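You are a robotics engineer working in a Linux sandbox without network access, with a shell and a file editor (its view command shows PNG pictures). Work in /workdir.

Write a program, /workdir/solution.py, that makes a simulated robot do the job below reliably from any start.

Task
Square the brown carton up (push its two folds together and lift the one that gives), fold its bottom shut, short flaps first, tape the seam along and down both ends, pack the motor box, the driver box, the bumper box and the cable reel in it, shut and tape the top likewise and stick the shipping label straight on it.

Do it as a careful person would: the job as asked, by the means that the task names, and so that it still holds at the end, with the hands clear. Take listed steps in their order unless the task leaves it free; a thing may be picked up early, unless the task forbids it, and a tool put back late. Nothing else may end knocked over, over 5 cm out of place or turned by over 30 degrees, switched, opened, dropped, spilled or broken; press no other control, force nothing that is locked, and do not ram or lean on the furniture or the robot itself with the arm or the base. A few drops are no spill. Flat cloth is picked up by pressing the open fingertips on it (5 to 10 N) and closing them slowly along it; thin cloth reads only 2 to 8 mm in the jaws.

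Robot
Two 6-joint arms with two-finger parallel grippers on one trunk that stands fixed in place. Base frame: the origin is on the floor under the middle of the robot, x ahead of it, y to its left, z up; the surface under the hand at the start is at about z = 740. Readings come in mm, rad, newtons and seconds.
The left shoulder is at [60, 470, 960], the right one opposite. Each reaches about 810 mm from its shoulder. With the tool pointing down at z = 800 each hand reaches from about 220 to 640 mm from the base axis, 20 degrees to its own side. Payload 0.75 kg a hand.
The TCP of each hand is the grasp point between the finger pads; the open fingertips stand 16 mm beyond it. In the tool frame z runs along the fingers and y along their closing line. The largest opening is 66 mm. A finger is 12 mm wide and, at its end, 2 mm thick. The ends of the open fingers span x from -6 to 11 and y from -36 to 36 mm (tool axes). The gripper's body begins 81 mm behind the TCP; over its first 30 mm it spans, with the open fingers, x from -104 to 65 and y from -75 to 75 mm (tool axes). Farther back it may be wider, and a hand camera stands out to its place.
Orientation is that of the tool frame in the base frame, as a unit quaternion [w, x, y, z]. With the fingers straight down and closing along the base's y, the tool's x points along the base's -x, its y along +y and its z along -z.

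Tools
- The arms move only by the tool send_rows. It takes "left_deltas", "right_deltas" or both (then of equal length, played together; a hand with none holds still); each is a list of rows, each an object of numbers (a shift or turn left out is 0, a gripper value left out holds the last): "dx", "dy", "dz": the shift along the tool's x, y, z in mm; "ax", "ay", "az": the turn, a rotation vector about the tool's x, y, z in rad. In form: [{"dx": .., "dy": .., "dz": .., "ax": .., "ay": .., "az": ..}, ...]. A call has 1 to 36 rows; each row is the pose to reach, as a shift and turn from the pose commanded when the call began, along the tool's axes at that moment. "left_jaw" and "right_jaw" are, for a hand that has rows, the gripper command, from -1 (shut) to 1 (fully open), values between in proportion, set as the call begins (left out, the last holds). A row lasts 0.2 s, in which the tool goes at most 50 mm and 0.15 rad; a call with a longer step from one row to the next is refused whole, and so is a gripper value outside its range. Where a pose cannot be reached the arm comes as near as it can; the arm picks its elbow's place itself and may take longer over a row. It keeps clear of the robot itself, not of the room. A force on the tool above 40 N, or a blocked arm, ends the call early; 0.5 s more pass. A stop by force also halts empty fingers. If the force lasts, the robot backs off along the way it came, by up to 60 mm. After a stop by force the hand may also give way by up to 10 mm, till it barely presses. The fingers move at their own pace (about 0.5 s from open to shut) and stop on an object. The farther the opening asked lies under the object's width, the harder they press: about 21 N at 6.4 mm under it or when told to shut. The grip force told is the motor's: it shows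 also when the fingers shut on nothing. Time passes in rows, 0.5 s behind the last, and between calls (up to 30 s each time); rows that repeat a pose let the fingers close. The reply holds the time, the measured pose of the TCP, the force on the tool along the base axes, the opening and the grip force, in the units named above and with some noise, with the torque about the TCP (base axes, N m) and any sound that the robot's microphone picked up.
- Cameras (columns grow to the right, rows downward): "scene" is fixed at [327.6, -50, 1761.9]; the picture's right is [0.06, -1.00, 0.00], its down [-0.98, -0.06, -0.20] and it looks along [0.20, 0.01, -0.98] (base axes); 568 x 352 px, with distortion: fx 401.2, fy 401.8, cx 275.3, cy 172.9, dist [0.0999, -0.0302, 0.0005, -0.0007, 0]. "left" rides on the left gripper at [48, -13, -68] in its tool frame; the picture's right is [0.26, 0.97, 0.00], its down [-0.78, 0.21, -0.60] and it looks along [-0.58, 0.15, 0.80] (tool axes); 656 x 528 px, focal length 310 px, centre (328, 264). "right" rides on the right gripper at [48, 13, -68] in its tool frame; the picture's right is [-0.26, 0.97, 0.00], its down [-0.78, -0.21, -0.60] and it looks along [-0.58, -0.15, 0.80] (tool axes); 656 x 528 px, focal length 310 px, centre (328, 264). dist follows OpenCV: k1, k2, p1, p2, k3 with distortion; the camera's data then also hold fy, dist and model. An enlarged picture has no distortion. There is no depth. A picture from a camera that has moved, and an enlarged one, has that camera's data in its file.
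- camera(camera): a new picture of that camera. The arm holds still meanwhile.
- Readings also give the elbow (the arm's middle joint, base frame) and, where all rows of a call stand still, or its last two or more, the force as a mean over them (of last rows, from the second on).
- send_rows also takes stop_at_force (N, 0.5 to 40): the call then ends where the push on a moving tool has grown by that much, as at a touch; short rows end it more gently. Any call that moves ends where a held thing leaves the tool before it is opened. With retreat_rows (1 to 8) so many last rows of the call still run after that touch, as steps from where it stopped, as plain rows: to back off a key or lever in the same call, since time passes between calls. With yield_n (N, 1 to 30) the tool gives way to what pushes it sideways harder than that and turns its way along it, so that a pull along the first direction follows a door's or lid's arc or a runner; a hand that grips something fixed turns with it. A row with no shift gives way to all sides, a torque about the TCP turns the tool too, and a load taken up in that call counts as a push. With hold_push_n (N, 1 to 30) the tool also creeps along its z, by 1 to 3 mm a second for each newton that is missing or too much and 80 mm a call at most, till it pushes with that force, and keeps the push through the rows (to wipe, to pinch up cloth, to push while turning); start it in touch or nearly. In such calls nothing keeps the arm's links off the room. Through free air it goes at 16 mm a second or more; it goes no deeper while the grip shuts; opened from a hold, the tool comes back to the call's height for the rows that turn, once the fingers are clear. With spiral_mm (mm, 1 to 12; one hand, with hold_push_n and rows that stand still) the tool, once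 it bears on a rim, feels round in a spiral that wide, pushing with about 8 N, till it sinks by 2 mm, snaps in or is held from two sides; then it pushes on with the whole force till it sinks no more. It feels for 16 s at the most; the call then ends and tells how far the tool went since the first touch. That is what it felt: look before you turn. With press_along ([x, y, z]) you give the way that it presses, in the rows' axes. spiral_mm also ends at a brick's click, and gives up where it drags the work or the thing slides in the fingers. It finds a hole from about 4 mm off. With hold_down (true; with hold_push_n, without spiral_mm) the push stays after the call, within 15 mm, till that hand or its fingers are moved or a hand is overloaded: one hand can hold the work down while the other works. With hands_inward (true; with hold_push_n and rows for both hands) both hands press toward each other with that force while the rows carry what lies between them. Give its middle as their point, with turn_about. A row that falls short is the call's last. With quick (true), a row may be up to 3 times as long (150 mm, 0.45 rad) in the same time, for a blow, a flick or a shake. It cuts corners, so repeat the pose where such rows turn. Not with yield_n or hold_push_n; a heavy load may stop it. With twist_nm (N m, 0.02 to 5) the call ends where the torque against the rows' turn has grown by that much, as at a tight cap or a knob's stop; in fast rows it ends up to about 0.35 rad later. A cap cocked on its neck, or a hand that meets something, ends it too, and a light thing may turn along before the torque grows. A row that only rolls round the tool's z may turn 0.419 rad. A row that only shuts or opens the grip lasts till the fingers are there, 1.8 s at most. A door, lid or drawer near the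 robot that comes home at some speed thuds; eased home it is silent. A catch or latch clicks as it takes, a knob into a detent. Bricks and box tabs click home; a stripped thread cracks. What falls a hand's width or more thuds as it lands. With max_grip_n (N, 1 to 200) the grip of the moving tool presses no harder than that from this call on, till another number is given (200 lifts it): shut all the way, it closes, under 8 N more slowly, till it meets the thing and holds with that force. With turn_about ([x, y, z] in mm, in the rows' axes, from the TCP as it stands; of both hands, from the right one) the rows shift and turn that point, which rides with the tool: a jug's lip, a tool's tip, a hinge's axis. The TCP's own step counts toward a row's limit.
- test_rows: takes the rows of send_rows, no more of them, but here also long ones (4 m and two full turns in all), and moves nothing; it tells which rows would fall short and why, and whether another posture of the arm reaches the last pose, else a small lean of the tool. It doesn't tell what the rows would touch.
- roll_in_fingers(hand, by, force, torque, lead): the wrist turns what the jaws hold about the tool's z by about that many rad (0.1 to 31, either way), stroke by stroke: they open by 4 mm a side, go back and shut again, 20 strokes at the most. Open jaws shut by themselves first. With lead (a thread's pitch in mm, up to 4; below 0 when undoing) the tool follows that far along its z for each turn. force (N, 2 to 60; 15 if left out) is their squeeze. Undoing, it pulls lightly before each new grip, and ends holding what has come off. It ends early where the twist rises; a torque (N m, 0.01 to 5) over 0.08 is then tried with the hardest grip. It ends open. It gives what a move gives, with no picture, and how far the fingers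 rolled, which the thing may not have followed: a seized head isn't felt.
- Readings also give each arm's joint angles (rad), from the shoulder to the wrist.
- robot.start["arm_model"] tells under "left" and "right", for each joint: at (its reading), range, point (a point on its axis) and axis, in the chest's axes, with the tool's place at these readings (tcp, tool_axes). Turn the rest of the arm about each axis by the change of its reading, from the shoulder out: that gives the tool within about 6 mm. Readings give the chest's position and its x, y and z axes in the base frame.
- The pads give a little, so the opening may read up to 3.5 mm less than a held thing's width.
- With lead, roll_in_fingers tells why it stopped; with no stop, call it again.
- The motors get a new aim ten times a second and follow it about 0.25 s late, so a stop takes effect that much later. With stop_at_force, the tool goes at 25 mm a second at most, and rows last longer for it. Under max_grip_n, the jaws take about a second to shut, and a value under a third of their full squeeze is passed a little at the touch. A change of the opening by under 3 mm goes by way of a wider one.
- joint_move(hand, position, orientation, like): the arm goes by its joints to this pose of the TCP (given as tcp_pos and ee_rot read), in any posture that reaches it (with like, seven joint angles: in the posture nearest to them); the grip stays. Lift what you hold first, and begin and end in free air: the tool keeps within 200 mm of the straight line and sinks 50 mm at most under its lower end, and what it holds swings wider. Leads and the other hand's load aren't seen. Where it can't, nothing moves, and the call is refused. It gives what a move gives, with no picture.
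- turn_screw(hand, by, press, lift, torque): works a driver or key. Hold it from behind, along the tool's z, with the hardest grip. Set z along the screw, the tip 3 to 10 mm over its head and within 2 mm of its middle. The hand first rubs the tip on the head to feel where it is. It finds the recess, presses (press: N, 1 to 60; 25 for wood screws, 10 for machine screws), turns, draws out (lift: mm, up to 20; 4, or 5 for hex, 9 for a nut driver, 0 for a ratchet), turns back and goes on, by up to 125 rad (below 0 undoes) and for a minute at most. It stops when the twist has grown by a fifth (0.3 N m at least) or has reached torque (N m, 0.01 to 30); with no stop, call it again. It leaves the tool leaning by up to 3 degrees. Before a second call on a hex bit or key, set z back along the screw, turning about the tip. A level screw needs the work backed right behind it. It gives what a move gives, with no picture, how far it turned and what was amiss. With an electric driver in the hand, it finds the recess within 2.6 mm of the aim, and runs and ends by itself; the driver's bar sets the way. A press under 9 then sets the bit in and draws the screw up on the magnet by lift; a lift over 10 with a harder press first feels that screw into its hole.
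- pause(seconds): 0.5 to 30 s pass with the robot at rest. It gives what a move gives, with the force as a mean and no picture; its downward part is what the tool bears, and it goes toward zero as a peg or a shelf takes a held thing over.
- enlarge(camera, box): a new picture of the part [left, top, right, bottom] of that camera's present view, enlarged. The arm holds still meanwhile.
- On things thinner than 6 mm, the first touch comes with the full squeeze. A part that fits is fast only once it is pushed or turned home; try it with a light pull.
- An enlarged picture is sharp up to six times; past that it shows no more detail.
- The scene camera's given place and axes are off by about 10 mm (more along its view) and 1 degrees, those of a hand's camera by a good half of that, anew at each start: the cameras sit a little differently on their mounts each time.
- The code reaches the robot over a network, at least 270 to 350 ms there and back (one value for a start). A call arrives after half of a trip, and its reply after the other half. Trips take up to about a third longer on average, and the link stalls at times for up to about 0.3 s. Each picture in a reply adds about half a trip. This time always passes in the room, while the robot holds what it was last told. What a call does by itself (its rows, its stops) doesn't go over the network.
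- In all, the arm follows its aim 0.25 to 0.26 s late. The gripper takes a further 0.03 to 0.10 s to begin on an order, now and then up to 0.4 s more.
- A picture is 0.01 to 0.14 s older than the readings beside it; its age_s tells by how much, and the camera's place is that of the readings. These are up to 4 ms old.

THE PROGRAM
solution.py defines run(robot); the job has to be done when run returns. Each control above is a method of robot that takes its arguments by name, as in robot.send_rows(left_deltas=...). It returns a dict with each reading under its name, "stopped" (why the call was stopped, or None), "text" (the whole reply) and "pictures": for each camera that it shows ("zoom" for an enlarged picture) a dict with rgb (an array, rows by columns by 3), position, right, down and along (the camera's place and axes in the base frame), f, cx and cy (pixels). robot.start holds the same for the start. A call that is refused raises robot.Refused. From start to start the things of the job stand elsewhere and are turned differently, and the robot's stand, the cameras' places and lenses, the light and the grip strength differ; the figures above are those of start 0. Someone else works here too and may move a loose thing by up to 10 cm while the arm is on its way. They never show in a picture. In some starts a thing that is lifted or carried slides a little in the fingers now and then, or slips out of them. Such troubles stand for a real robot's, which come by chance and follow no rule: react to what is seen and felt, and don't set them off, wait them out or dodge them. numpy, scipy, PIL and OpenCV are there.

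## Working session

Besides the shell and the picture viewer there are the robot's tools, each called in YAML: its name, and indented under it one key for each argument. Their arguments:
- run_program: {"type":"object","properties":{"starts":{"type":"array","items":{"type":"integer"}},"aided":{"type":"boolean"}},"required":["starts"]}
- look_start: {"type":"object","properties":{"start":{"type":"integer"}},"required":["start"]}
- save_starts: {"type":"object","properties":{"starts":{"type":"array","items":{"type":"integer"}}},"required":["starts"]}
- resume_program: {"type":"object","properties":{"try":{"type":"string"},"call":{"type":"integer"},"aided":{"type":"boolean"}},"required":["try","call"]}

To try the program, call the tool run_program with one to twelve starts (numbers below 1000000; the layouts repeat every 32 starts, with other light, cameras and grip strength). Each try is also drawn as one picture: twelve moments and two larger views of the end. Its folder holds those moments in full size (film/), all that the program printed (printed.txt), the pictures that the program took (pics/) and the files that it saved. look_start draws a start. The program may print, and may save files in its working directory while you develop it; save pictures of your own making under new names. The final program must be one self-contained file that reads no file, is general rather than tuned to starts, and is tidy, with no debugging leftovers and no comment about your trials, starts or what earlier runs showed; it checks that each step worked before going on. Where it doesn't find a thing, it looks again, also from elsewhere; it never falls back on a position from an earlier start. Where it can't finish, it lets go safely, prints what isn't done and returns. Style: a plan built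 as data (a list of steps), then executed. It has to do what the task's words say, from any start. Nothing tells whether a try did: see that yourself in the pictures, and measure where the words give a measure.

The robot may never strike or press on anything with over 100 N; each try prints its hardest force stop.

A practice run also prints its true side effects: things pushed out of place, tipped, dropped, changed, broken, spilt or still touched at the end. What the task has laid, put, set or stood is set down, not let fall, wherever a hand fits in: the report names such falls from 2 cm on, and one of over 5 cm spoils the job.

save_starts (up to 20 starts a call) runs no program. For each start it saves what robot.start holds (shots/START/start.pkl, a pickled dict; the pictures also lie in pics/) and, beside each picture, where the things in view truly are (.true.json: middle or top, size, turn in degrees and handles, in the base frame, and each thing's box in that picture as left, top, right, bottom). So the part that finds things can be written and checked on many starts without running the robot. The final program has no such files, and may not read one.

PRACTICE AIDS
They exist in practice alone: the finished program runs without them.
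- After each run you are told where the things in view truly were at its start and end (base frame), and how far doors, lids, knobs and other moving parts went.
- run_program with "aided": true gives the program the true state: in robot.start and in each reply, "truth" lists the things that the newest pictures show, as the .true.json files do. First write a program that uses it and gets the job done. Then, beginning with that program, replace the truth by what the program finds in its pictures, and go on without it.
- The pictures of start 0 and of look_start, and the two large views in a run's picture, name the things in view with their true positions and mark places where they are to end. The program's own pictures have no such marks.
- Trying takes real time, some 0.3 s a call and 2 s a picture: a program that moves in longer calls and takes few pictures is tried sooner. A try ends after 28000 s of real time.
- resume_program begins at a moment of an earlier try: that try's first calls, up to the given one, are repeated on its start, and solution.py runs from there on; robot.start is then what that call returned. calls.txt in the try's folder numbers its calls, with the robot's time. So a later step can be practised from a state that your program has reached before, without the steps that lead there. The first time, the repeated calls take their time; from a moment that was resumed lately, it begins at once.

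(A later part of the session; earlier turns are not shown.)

View /workdir/v/a.png

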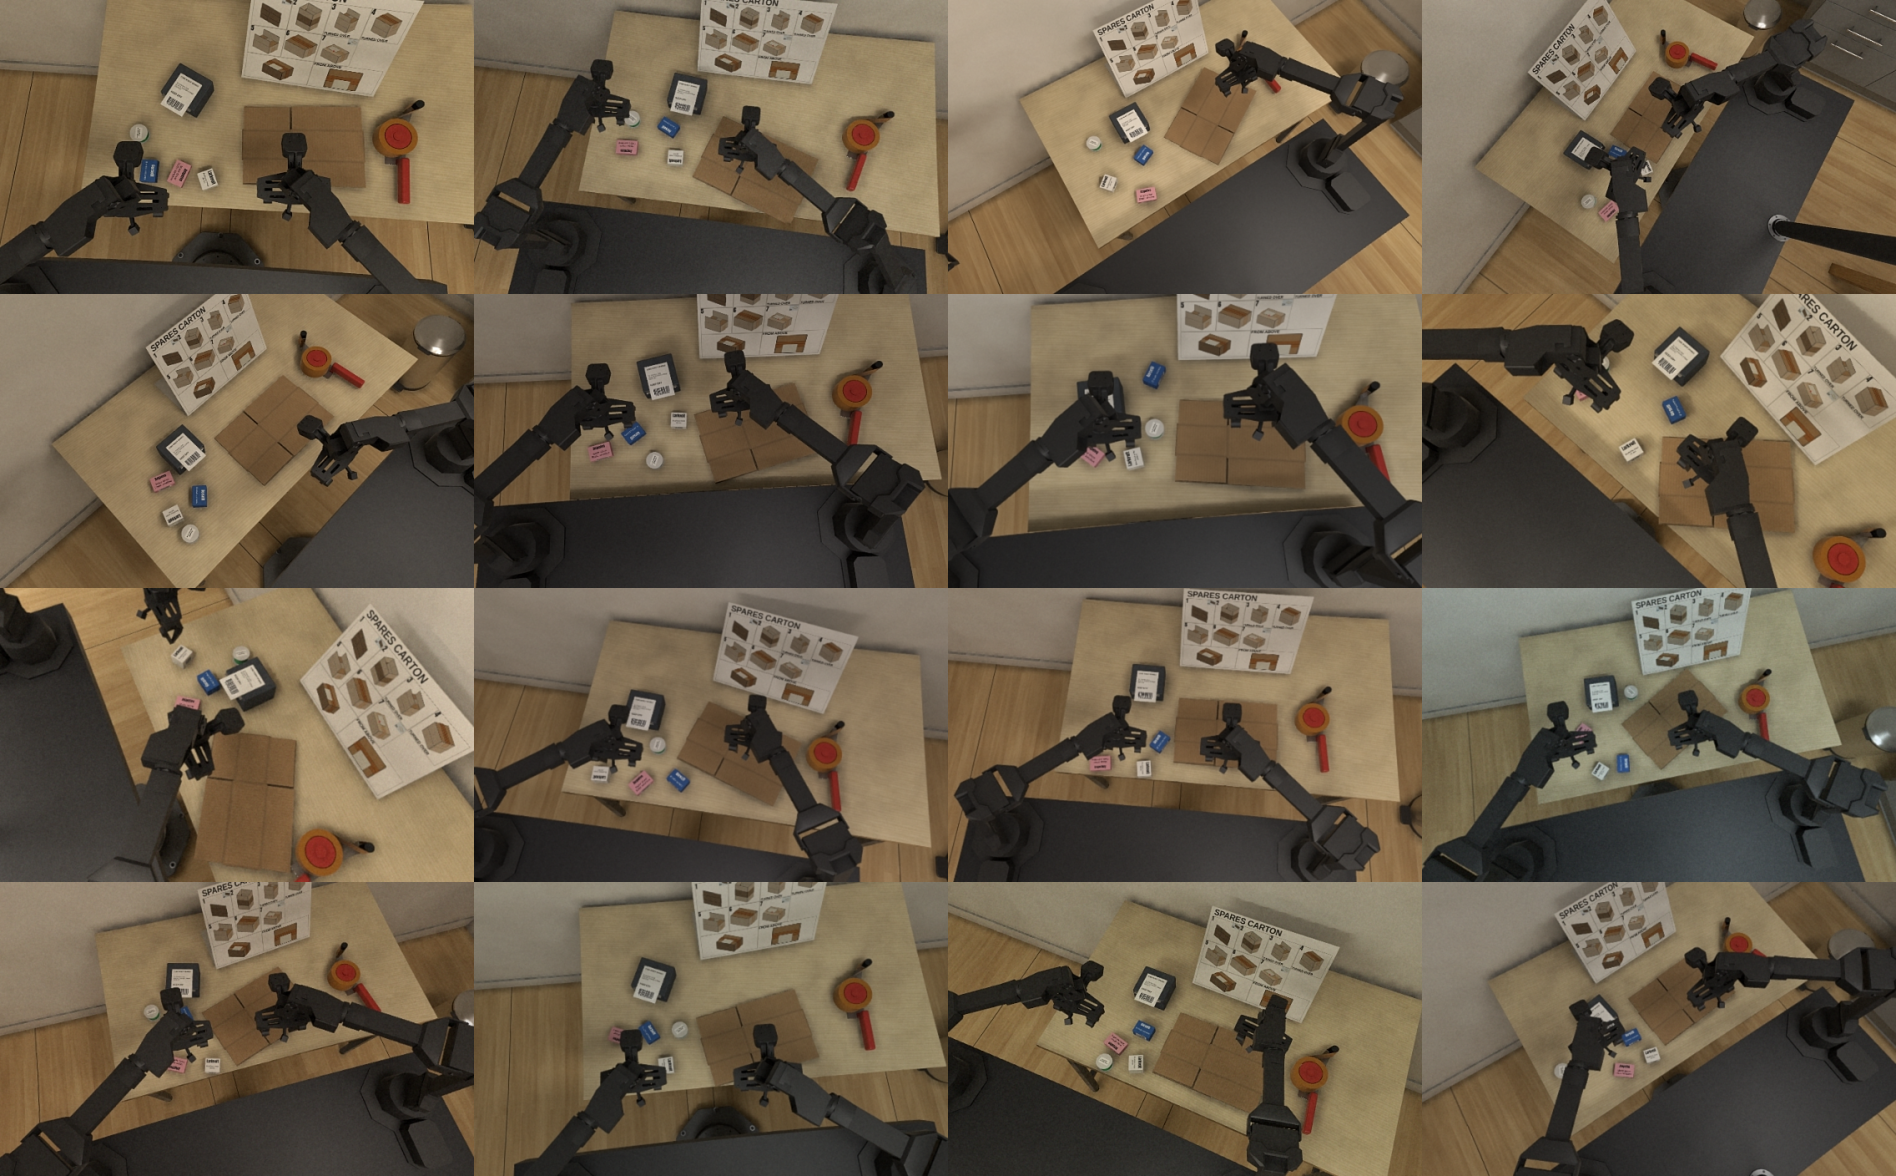

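```bash
cd /workdir && cat tools/layouts.py tools/dry.py; for r in 030 033 034; do echo "## $r"; sed -n '/^def main/,$p' runs/${r}_start10/solution.py; done; python3 -c "
import json;d=json.load(open('shots/3/pics/000_scene.true.json'));print([t['name'] for t in (d if isinstance(d,list) else d['things'])])"
```

```text
import json,numpy as np,cv2
def things(s):
    T={}
    for c in('scene','left','right'):
        for t in json.load(open(f'/workdir/shots/{s}/pics/000_{c}.true.json'))['things']: T[t['name']]=t
    return T
if __name__=='__main__':
    k=.2; W,H=int(1150*k),int(720*k); out=np.full((H*6,W*6,3),255,np.uint8)
    for s in range(32):
        T=things(s); im=np.full((H,W,3),235,np.uint8)
        def P(p): return np.int32(np.stack([(450-p[...,1])*k,(880-p[...,0])*k],-1))
        def rect(c,sz,yaw,col,off=(0,0)):
            a=np.radians(yaw);R=np.array([[np.cos(a),-np.sin(a)],[np.sin(a),np.cos(a)]])
            p=(np.array([[1,1],[1,-1],[-1,-1],[-1,1]])*np.array(sz[:2])/2+off)@R.T+c[:2]; cv2.fillPoly(im,[P(p)],col)
        for n,t in T.items():
            if n=='brown carton': rect(t['centre'],(370,248),t['yaw'],(60,110,160),(75,0))
            elif n.startswith('brown'): pass
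            elif 'gun' in n: rect(t['centre'],(108,108),t['yaw'],(0,0,220),(36,9)); rect(t['centre'],(300,22),t['yaw'],(0,0,220),(0,-17))
            elif 'size' in t and 'centre' in t: rect(t['centre'],t['size'],t['yaw'],(200,80,0) if max(t['size'])<80 else (90,90,90))
        cv2.line(im,tuple(P(np.array([160,0]))),tuple(P(np.array([880,0]))),(0,160,0)); cv2.line(im,tuple(P(np.array([400,450]))),tuple(P(np.array([400,-700]))),(0,160,0))
        cv2.putText(im,str(s),(2,14),0,.5,(0,0,0)); cv2.rectangle(im,(0,0),(W-1,H-1),(0,0,0))
        out[s//6*H:s//6*H+H,s%6*W:s%6*W+W]=im
    cv2.imwrite('/workdir/v/a.png',out); print(list(T))
import sys,os,pickle,json,io,contextlib,importlib.util,numpy as np
st=int(sys.argv[1])%32
os.makedirs(f'/tmp/dry_start{sys.argv[1]}',exist_ok=True); os.chdir(f'/tmp/dry_start{sys.argv[1]}')
spec=importlib.util.spec_from_file_location('sol','/workdir/solution.py'); S=importlib.util.module_from_spec(spec); sys.modules['sol']=S; spec.loader.exec_module(S)
class Mock:
    dry=True
    class Refused(Exception): pass
    def __init__(s):
        s.start=pickle.load(open(f'/workdir/shots/{st}/start.pkl','rb'))
        s.start['truth']=[t for c in('scene','left','right') for t in json.load(open(f'/workdir/shots/{st}/pics/000_{c}.true.json'))['things']]
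        s.s=dict(s.start); s.s['pictures']=dict(s.s['pictures'],zoom=s.s['pictures']['scene']); s.s['stopped']=None; s.s.pop('truth')
        if 'prev=' in open('/workdir/dev/exp.py').read(): s.start.pop('truth')
    def __getattr__(s,n): return lambda **k: dict(s.s)
o=io.StringIO()
with contextlib.redirect_stdout(o): S.run(Mock())
L=o.getvalue().splitlines()
bad=[l[:200] for l in L if any(k in l for k in('Trouble','LIMIT','Error','File "','COLL','DRY'))]
print('\n'.join(bad[:14]) if bad else 'dry ok')
## 030
def main(robot):
    b=Dev(robot)
    C0=flat_pose(470,-125,TABLE,0); C=flat_pose(470,-145,TABLE,-20)
    A=lambda C,z: C@tip((0,80,z),frame(lean(-54,35),y=rot(Z,-54)@Y)); B=lambda C,z: C@tip((0,-180,z),DOWN)
    b.travel(left=A(C0,60),right=B(C0,60),left_jaw=-1,right_jaw=-1)
    P=dict(left=-1*Z,right=-1*Z)
    b.move(left=A(C0,12),right=B(C0,16),speed=60); b.move(left=A(C0,8),right=B(C0,11),speed=10,push=P,tag='press')
    b.move(left=A(C,8),right=B(C,11),speed=40,push=P,tag='drag'); b.move(left=A(C,70),right=B(C,70),speed=60)
    K=look(b); t=b.truth['brown carton']; print(t['centre'],t['yaw'])
    if not dry(b): C=flat_pose(*t['centre'][:2],TABLE,t['yaw']+90)
    RL=frame(lean(0,45),x=Y); RR=frame(lean(90,25),x=-X)
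    off=vec(4,-1*np.sign(RL[2,1]),16); offR=vec(0,-33,16)
    L=lambda x,z: C@tip((x,55,z),RL,off); R=lambda y,z: C@tip((-25,y,z),RR,offR)
    tl=lambda: apply(inv(C)@b.where('left'),off); tr=lambda: apply(inv(C)@b.where('right'),offR)
    b.travel(left=L(-140,70),right=R(-278,70),left_jaw=-1,right_jaw=1)
    b.move(left=L(-135,15),right=R(-272,15))
    b.move(left=L(-135,0),right=R(-272,0),speed=25,push=dict(left=-4*Z,right=-2*Z),tag='table'); z0=tl()[2]; zr=tr()[2]; print(tl(),tr())
    b.move(left=L(-135,z0+6),right=R(-272,zr+1),speed=25); print(tl(),tr())
    b.move(left=L(-117,z0+6),speed=20); print(tl())
    b.move(left=L(-117,z0+4),speed=4,push=dict(left=-6*Z),tag='pin'); print(tl())
    b.move(left=L(-117,z0+4),right=R(-256,zr),speed=20,push=dict(left=-14*Z,right=3*Y),tag='touch'); print(tl(),tr())
    def arc(a):
        if a<65: return R(-107-150*cos(a),max(zr,150*sin(a)-6+zr))
        d=np.interp(a,(85,115),(14,29)); r=150-(d-4-4*cos(a))/sin(a)
        return R(-110-r*cos(a)-4*sin(a),zr+8+150*sin(a)-d)
    a0=2
    for a1,f in((25,3*Y),(90,3*Y),(116,2*Y-3*Z)):
        b.move(right=[arc(a) for a in np.linspace(a0,a1,8)[1:]],speed=50,push=dict(right=f),tag=f'arc{a1}'); a0=a1
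        look(b)
    b.move(left=[L(-122,z0+9),L(-160,40)],speed=40); look(b)
    b.move(right=[arc(a) for a in np.linspace(116,137,6)[1:]],speed=50,push=dict(right=-4*Z),tag='over'); look(b); b.call('pause',seconds=10)
    b.move(right=[arc(a) for a in np.linspace(137,95,8)[1:]]+[raised(arc(80),30)],speed=60,tag='back'); look(b)
## 033
def main(robot):
    b=Dev(robot,prev=('030_start10',28)); K=b.mem['K']
    grip=tip((0,77,-94),frame(vec(sin(22),0,cos(22)),y=-Y))
    b.move(left=backed(b.arms['left'].goal,60),right=raised(b.arms['right'].goal,30))
    yaw0=heading(K[:3,2]); end=vec(420,-145)
    def path(t):
        a=90*min(1,t/0.6); yaw=yaw0+(-130-yaw0)*np.interp(t,(0.3,0.92),(0,1))
        R=rot(Z,yaw)@rot(Y,a)@np.column_stack([Y,Z,X]); up=np.interp(t,(0.25,0.4,0.92,1),(0,1,1,0))
        return pose((*(K[:2,3]+(end-K[:2,3])*min(1,t/0.55)),TABLE+79*cos(a)+124*sin(a)+20*up),R)
    def H(t): return path(t)@pose((0,77,-102),rot(X,max(0,10-150*t)))@pose((0,-77,102))@grip
    b.travel(left=pose((330,150,1000),frame(lean(-60,30),y=rot(Z,-60)@Y)),right=raised(backed(H(0),55),70),right_jaw=0.0)
    b.move(right=[backed(H(0),50),H(0)],speed=70,tag='at'); b.jaws(right=0,rest=3,tag='pinch'); print(H(0)[:3,2]*100)
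    for t0,t1 in((0,.6),(.6,1)):
        b.move(right=[H(t) for t in np.linspace(t0,t1,16)[1:]],speed=100,tag=f't{t1}'); look(b); print(path(t1)[:3,3])
    b.jaws(right=30); b.move(right=backed(H(1),70)); F=face(look(b) if not dry(b) else path(1))
    RL,RR=hand(-35,21,-90),hand(100,16,90)
    def S(s,a,out=0): return F@tip((s*(112+out-35*sin(a)+3*cos(a)),20*s,-4+35*cos(a)+3*sin(a)),RL if s<0 else RR)
    b.travel(left=raised(S(-1,0,25),60),right=raised(S(1,0,25),60),left_jaw=-1,right_jaw=-1)
    b.move(left=S(-1,0,20),right=S(1,0,20),tag='out')
    a0=0
    for a1,t in((90,5),(20,0),(115,8),(40,0),(136,8),(60,0)):
        A=np.linspace(a0,a1,8); a0=a1
        b.move(left=[S(-1,a) for a in A],right=[S(1,a) for a in A],speed=40,tag=f'a{a1}')
        if t: b.call('pause',seconds=t)
        look(b)
## 034
def main(robot):
    b=Dev(robot,prev=('033_start10',39)); F=face(b.mem['K'])
    def S(s,a,up=0):
        ln=np.interp(a,(45,110),(30,0)); R=rot(X,16)@rot(Y,-s*ln)@hand(0,0,90); be=max(a,24+ln)
        i=76*sin(a)-22*sin(be)-3*cos(be); z=76*cos(a)-22*cos(be)+3*sin(be)
        return F@tip((s*(112-i),18,z-4+up),R)
    for s,seq in((1,((45,0),(90,6),(25,0),(138,8),(70,0))),(-1,((138,12),(70,0)))):
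        b.travel(right=S(s,0,45),right_jaw=-1); b.move(right=S(s,0,6),speed=60); b.move(right=S(s,3),speed=10,push=dict(right=-7*Z),tag='on')
        a0=3
        for a1,t in seq:
            A=np.linspace(a0,a1,10); f=-6*Z*(a1>a0); a0=a1
            b.move(right=[S(s,a) for a in A],speed=50,push=dict(right=f),tag=f'a{a1}')
            if t: b.call('pause',seconds=t)
            look(b)
        b.move(right=S(s,70,90)); F=face(look(b))
['brown carton', 'motor box', 'brown carton inside', 'driver box', 'bumper box', 'cable reel', 'shipping label', 'brown carton left bottom flap', 'brown carton front bottom flap', 'brown carton left wall', 'brown carton back bottom flap', 'label feeder', 'brown carton back wall', 'brown carton left top flap', 'brown carton front top flap', 'brown carton back top flap']
```

```bash
cd /workdir && ls && wc -l src/* dev/* tools/*
```

```text
__pycache__
dev
pics
runs
shots
solution.py
src
start0
tools
v
  357 src/a_core.py
   71 dev/coll.py
  128 dev/dbg.py
   40 dev/exp.py
   13 dev/fithid.py
   31 dev/fitservo.py
  191 dev/lib.py
   18 tools/dry.py
    5 tools/last.sh
   23 tools/layouts.py
    3 tools/mk.sh
   16 tools/mont.py
  896 total
```

```bash
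cd /workdir && cat src/a_core.py
```

```text
import re
import numpy as np
import cv2
from scipy.optimize import least_squares
from scipy.spatial.transform import Rotation

# ---------------------------------------------------------------- geometry (mm; angles in degrees unless named q)

X, Y, Z = np.eye(3)
inv, norm = np.linalg.inv, np.linalg.norm


def vec(*values):
    return np.array(values, float)


def unit(v):
    return np.asarray(v, float) / norm(v)


def sin(degrees):
    return np.sin(np.radians(degrees))


def cos(degrees):
    return np.cos(np.radians(degrees))


def heading(v):
    return np.degrees(np.arctan2(v[1], v[0]))


def wrap(degrees, period=360):
    return (degrees + period / 2) % period - period / 2


def rot(axis, degrees):
    return Rotation.from_rotvec(unit(axis) * np.radians(degrees)).as_matrix()


def frame(z, x=None, y=None):
    """Rotation with this z axis, and with its x or y axis as near as can be to the one given."""
    z = unit(z)
    x = np.cross(y, z) if x is None else x - z * np.dot(x, z)
    return np.column_stack([unit(x), np.cross(z, unit(x)), z])


def pose(position=(0, 0, 0), rotation=np.eye(3)):
    matrix = np.eye(4)
    matrix[:3, :3], matrix[:3, 3] = rotation, position
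    return matrix


def flat_pose(x, y, z, yaw):
    return pose((x, y, z), rot(Z, yaw))


def small_pose(six):
    return pose(six[:3], Rotation.from_rotvec(six[3:]).as_matrix())


def apply(matrix, points):
    return np.asarray(points, float) @ matrix[:3, :3].T + matrix[:3, 3]


def raised(matrix, height):
    return pose(height * Z) @ matrix


def backed(matrix, distance):
    return matrix @ pose(-distance * Z)


def between(a, b, t):
    turn = Rotation.from_matrix(a[:3, :3].T @ b[:3, :3]).as_rotvec()
    return pose((1 - t) * a[:3, 3] + t * b[:3, 3], a[:3, :3] @ Rotation.from_rotvec(t * turn).as_matrix())


def gap(a, b):
    """Distance and angle between two poses."""
    cosine = (np.trace(a[:3, :3].T @ b[:3, :3]) - 1) / 2
    return norm(a[:3, 3] - b[:3, 3]), np.degrees(np.arccos(np.clip(cosine, -1, 1)))


def rx(q):
    c, s = np.cos(q), np.sin(q)
    return np.array([[1, 0, 0], [0, c, -s], [0, s, c]])


def ry(q):
    c, s = np.cos(q), np.sin(q)
    return np.array([[c, 0, s], [0, 1, 0], [-s, 0, c]])


def rz(q):
    c, s = np.cos(q), np.sin(q)
    return np.array([[c, -s, 0], [s, c, 0], [0, 0, 1]])


class Trouble(Exception):
    """A step did not go as it should."""


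# ---------------------------------------------------------------- the arms

HANDS = ('left', 'right')
TABLE = 740.0
UPPER_ARM, FOREARM, HAND_LENGTH = 305.9, 300.0, 199.8
ELBOW_CRANK = np.arctan2(60, 300)
WRIST_TO_TOOL = np.array([[0, 0, 1.0], [0, 1, 0], [-1, 0, 0]])
Q_MIN = vec(-3.054, -1.815, 0.035, -3.054, -1.833, -3.054)
Q_MAX = vec(3.054, 1.222, 3.107, 3.054, 2.199, 3.054)
STIFFNESS = vec(80, 250, 210, 80, 45, 11) * 1000  # N mm per rad
TIP = 16.0  # how far the fingertips stand beyond the TCP


class Arm:
    """Kinematics of one arm, with the errors of its joints' zeros, its sag and its friction."""

    def __init__(self, name):
        self.name = name
        self.side = 1 if name == 'left' else -1
        self.shoulder = vec(60, 470 * self.side, 960)
        self.q_error, self.base_error = np.zeros(6), np.zeros(3)
        self.mount = pose((48, -13 * self.side, -68),
                          frame(vec(-0.58, 0.15 * self.side, 0.80), x=vec(0.26 * self.side, 0.97, 0)))
        self.load = (0.0, np.zeros(3))  # weight held, and where it acts in the tool frame
        self.goal = self.q_goal = self.sent = None  # pose wanted, readings wanted, pose last commanded
        self.rub = np.zeros(6)  # the way that each joint last moved
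        self.trim = np.zeros(6)  # what the joints have been seen to lack
        self.push = np.zeros(3)
        self.contact = np.zeros(3)  # where in the tool frame a push acts
        self.adrift = False  # the pose last commanded is known only roughly

    def chain(self, q):
        """Tool pose, joint axes and points on them, as the robot reckons them from its readings."""
        s = -self.side
        waist = rz(s * q[0])
        elbow = self.shoulder + waist @ ry(q[1] + ELBOW_CRANK)[:, 2] * UPPER_ARM
        fore = waist @ ry(q[1] + q[2] - np.pi / 2)
        wrist = elbow + fore[:, 0] * FOREARM
        rolled = fore @ rx(s * q[3])
        hand = rolled @ ry(q[4]) @ rx(s * q[5])
        axes = np.array([s * Z, waist[:, 1], waist[:, 1], s * fore[:, 0], rolled[:, 1], s * hand[:, 0]])
        points = np.array([self.shoulder, self.shoulder, elbow, wrist, wrist, wrist])
        return pose(wrist + hand[:, 0] * HAND_LENGTH, hand @ WRIST_TO_TOOL), axes, points

    def true_pose(self, q):
        return pose(self.base_error) @ self.chain(q + self.q_error)[0]

    def postures(self, target):
        """Joint readings at which the tool truly has this pose: wrist bent down, then wrist bent up."""
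        s = -self.side
        wrist = target[:3, 3] - self.base_error - target[:3, 2] * HAND_LENGTH - self.shoulder
        reach = norm(wrist)
        if not 100 < reach < UPPER_ARM + FOREARM - 2:
            return []
        waist = np.arctan2(wrist[1], wrist[0])
        q1 = (np.arctan2(np.hypot(*wrist[:2]), wrist[2]) - ELBOW_CRANK
              - np.arccos((UPPER_ARM ** 2 + reach ** 2 - FOREARM ** 2) / (2 * UPPER_ARM * reach)))
        q2 = ELBOW_CRANK + np.arccos((reach ** 2 - UPPER_ARM ** 2 - FOREARM ** 2) / (2 * UPPER_ARM * FOREARM))
        rest = (rz(waist) @ ry(q1 + q2 - np.pi / 2)).T @ target[:3, :3] @ WRIST_TO_TOOL.T
        bend = np.arccos(np.clip(rest[0, 0], -1, 1))
        return [vec(s * waist, q1, q2, s * np.arctan2(k * rest[1, 0], -k * rest[2, 0]), k * bend,
                    s * np.arctan2(k * rest[0, 1], k * rest[0, 2])) - self.q_error for k in (1, -1)]

    def solve(self, target, near, wrist_up=None):
        options = self.postures(target)
        if not options:
            raise Trouble(f'the {self.name} arm cannot reach {np.round(target[:3, 3])}')
        if wrist_up is not None:
            return options[wrist_up]
        return min(options, key=lambda q: np.abs(q - near).sum())

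    def command(self, q, push):
        """The pose to command so that the joints come to q and the tool exerts this force."""
        self.rub = np.clip(self.rub + (q - self.q_goal) / 0.004, -1, 1)
        self.trim *= np.exp(-np.abs(q - self.q_goal).max() / 0.3)
        self.q_goal = q
        tool, axes, points = self.chain(q)
        upper, fore, along, across = (axes @ np.cross(v, -Z) for v in (
            unit(points[2] - points[1]), unit(points[3] - points[2]), tool[:3, 2], tool[:3, 0]))
        sag = (vec(0, 17, 0, 0, 0, 0) * upper + vec(0, 12.3, 9.9, 0, 0, 0) * fore
               + vec(0, 3, 3.6, 10.5, 6.8, 0) * along + vec(0, -1.3, 1.5, -1.6, -2.5, 0) * across) / 1000
        weight, where = self.load
        sag -= weight * np.cross(axes, apply(tool, where) - points)[:, 2] / STIFFNESS
        effort = np.cross(axes, apply(tool, self.contact) - points) @ push / STIFFNESS - sag
        friction = vec(4.6, 3.6, 6.3, 5, 3.8, 7.4) / 1000 + vec(0, 0.48, 0.45, 0, 0, 0) * np.abs(effort)
        return self.chain(q + effort + friction * self.rub + self.trim)[0]


class View:
    """A picture, and the place and lens of the camera that took it."""

    def __init__(self, picture, place):
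        self.rgb, self.place = picture['rgb'], place
        self.focal = vec(picture['f'], picture.get('fy') or picture['f'])
        self.centre = vec(picture['cx'], picture['cy'])
        self.dist = np.zeros(5) if picture.get('dist') is None else vec(*picture['dist'])

    def distort(self, x, y):
        k1, k2, p1, p2, k3 = self.dist
        r = np.minimum(x * x + y * y, 2)
        gain = 1 + r * (k1 + r * (k2 + r * k3))
        return np.stack([x * gain + 2 * p1 * x * y + p2 * (r + 2 * x * x),
                         y * gain + 2 * p2 * x * y + p1 * (r + 2 * y * y)], -1)

    def pixels(self, points):
        local = apply(inv(self.place), points)
        depth = np.maximum(local[..., 2], 1.0)
        return self.centre + self.focal * self.distort(local[..., 0] / depth, local[..., 1] / depth)

    def rays(self, pixels):
        wanted = (np.asarray(pixels, float) - self.centre) / self.focal
        plain = wanted.copy()
        for _ in range(8):
            plain += wanted - self.distort(plain[..., 0], plain[..., 1])
        return plain @ self.place[:3, :2].T + self.place[:3, 2]

    def at_height(self, pixels, z):
        rays = self.rays(pixels)
        return self.place[:3, 3] + rays * ((z - self.place[2, 3]) / rays[..., 2])[..., None]


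class Rig:
    """The robot, spoken to in true poses."""

    def __init__(self, robot):
        self.robot, self.reading = robot, robot.start
        self.arms = {name: Arm(name) for name in HANDS}
        self.scene_error = np.eye(4)
        for name in HANDS:
            self.adopt(name)

    def call(self, tool, **arguments):
        reply = getattr(self.robot, tool)(**arguments)
        if 'left_tcp_pos' in reply:
            self.reading = reply
        return reply

    def q(self, hand):
        return np.delete(self.reading[hand + '_joint angles'], 2)

    def where(self, hand):
        return self.arms[hand].true_pose(self.q(hand))

    def width(self, hand):
        return self.reading[hand + '_width']

    def adopt(self, hand):
        """Take the place that the arm has got to as its goal."""
        arm = self.arms[hand]
        arm.q_goal, arm.goal, arm.push = self.q(hand), self.where(hand), np.zeros(3)
        arm.sent, arm.adrift = arm.command(arm.q_goal, arm.push), True

    def jump(self, hand, target, wrist_up=False):
        """Go through free air by the joints."""
        arm = self.arms[hand]
        q = arm.postures(target)[wrist_up]
        arm.goal, arm.push, arm.sent = target, np.zeros(3), arm.command(q, np.zeros(3))
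        arm.adrift = False
        turn = np.roll(Rotation.from_matrix(arm.sent[:3, :3]).as_quat(), 1)
        return self.call('joint_move', hand=hand, position=arm.sent[:3, 3].tolist(), orientation=turn.tolist(),
                         like=np.insert(q, 2, 0).tolist())

    def move(self, speed=160, turn=32, rest=0, push=None, holding=False, **options):
        """Take left= and right= through their poses in step; push= gives the forces to end with."""
        paths = {hand: options.pop(hand) for hand in HANDS if hand in options}
        paths = {hand: path if isinstance(path, list) else [path] for hand, path in paths.items()}
        legs = max(map(len, paths.values()))
        paths = {hand: [self.arms[hand].goal] + path + path[-1:] * (legs - len(path)) for hand, path in paths.items()}
        rows = []
        for leg in range(legs):
            size = max(np.max(np.divide(gap(*path[leg:leg + 2]), (speed, turn))) for path in paths.values())
            count = max(1, int(np.ceil(size / 0.2 - 1e-6)))
            rows += [{hand: between(*path[leg:leg + 2], (i + 1) / count) for hand, path in paths.items()}
                     for i in range(count)]
        forces = {hand: np.linspace(self.arms[hand].push, (push or {}).get(hand, np.zeros(3)), min(len(rows), 4) + 1)[1:]
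                  for hand in paths}
        rows += rows[-1:] * rest
        first = 0
        while first < len(rows):
            for hand in paths:
                arm = self.arms[hand]
                origin, deltas = inv(arm.sent), []
                for i in range(first, min(first + 36, len(rows))):
                    arm.goal, arm.push = rows[i][hand], forces[hand][min(i, len(forces[hand]) - 1)]
                    wanted = arm.command(arm.solve(arm.goal, arm.q_goal), arm.push)
                    arm.sent = between(arm.sent, wanted, 1 / max(1, *np.divide(gap(arm.sent, wanted), (49, 8.4))))
                    step = origin @ arm.sent
                    values = [*step[:3, 3], *Rotation.from_matrix(step[:3, :3]).as_rotvec()]
                    deltas.append(dict(zip(('dx', 'dy', 'dz', 'ax', 'ay', 'az'), map(float, values))))
                options[hand + '_deltas'] = deltas
            stopped = self.call('send_rows', **options)['stopped']
            if stopped:
                for hand in paths:
                    self.adopt(hand)
                if holding or 'held thing' not in stopped:
                    raise Trouble(f'a move was stopped: {stopped}')
            first += max(1, int(re.search(r'\d+|$', stopped).group() or 36)) if stopped else 36

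    def travel(self, wrist_up=False, **options):
        """Take left= and right= to their poses with all joints turning evenly."""
        ends = {hand: (self.arms[hand].q_goal, self.arms[hand].solve(options[hand], vec(0, 0, 0, 0, 0, 0), wrist_up))
                for hand in HANDS if hand in options}
        for count in (1, 2, 3, 4, 6, 8, 10, 12, 15, 18, 22, 27, 33, 40, 50, 65, 90):
            for hand, (first, last) in ends.items():
                options[hand] = [self.arms[hand].true_pose(q) for q in np.linspace(first, last, count + 1)]
            if all(np.all(np.less(gap(a, b), (40, 7))) for hand in ends for a, b in zip(options[hand], options[hand][1:])):
                break
        self.move(speed=200, turn=35, **options)
        for hand in ends:
            if self.arms[hand].adrift:
                self.jump(hand, self.arms[hand].goal, wrist_up)

    def settle(self, *hands, within=0.8):
        """In free air, work off what is left between the goal and the readings."""
        for _ in range(4):
            off = [hand for hand in hands if gap(self.where(hand), self.arms[hand].goal)[0] > within]
            if not off:
                break
            for hand in off:
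                arm = self.arms[hand]
                lack = np.clip(arm.q_goal - self.q(hand), -0.015, 0.015)
                clear = np.abs(lack) > 0.0007
                arm.trim += lack * clear * np.where(lack * arm.rub > 0, np.abs(arm.rub) > 0.9, 0.5)
                arm.rub = np.where(clear, np.sign(lack), arm.rub)
            self.move(**{hand: self.arms[hand].goal for hand in off})

    def jaws(self, rest=2, **options):
        """Set the openings of left= and right=, in mm."""
        for hand in HANDS:
            if hand in options:
                options[hand + '_jaw'] = float(np.clip(options[hand] / 33 - 1, -1, 1))
                options[hand] = self.arms[hand].goal
        self.move(rest=rest, push={hand: arm.push for hand, arm in self.arms.items()}, **options)

    def view(self, camera, box=None):
        if box is None:
            picture = self.call('camera', camera=camera)['pictures'][camera]
        else:
            picture = self.call('enlarge', camera=camera, box=[int(v) for v in box])['pictures']['zoom']
        if camera in HANDS:
            return View(picture, self.where(camera) @ self.arms[camera].mount)
        return self.scene_view(picture)

    def scene_view(self, picture):
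        told = pose(picture['position'], frame(vec(*picture['along']), x=vec(*picture['right'])))
        return View(picture, told @ self.scene_error)

    def close_up(self, point, size):
        """An enlarged scene picture that shows size mm around this point."""
        whole = self.scene_view(self.robot.start['pictures']['scene'])
        limit = vec(*whole.rgb.shape[1::-1])
        share = min(1, size * whole.focal[0] / apply(inv(whole.place), point)[2] / limit[1])
        corner = np.clip(whole.pixels(point) - share * limit / 2, 0, (1 - share) * limit)
        return self.view('scene', [*corner, *(corner + share * limit)])
```

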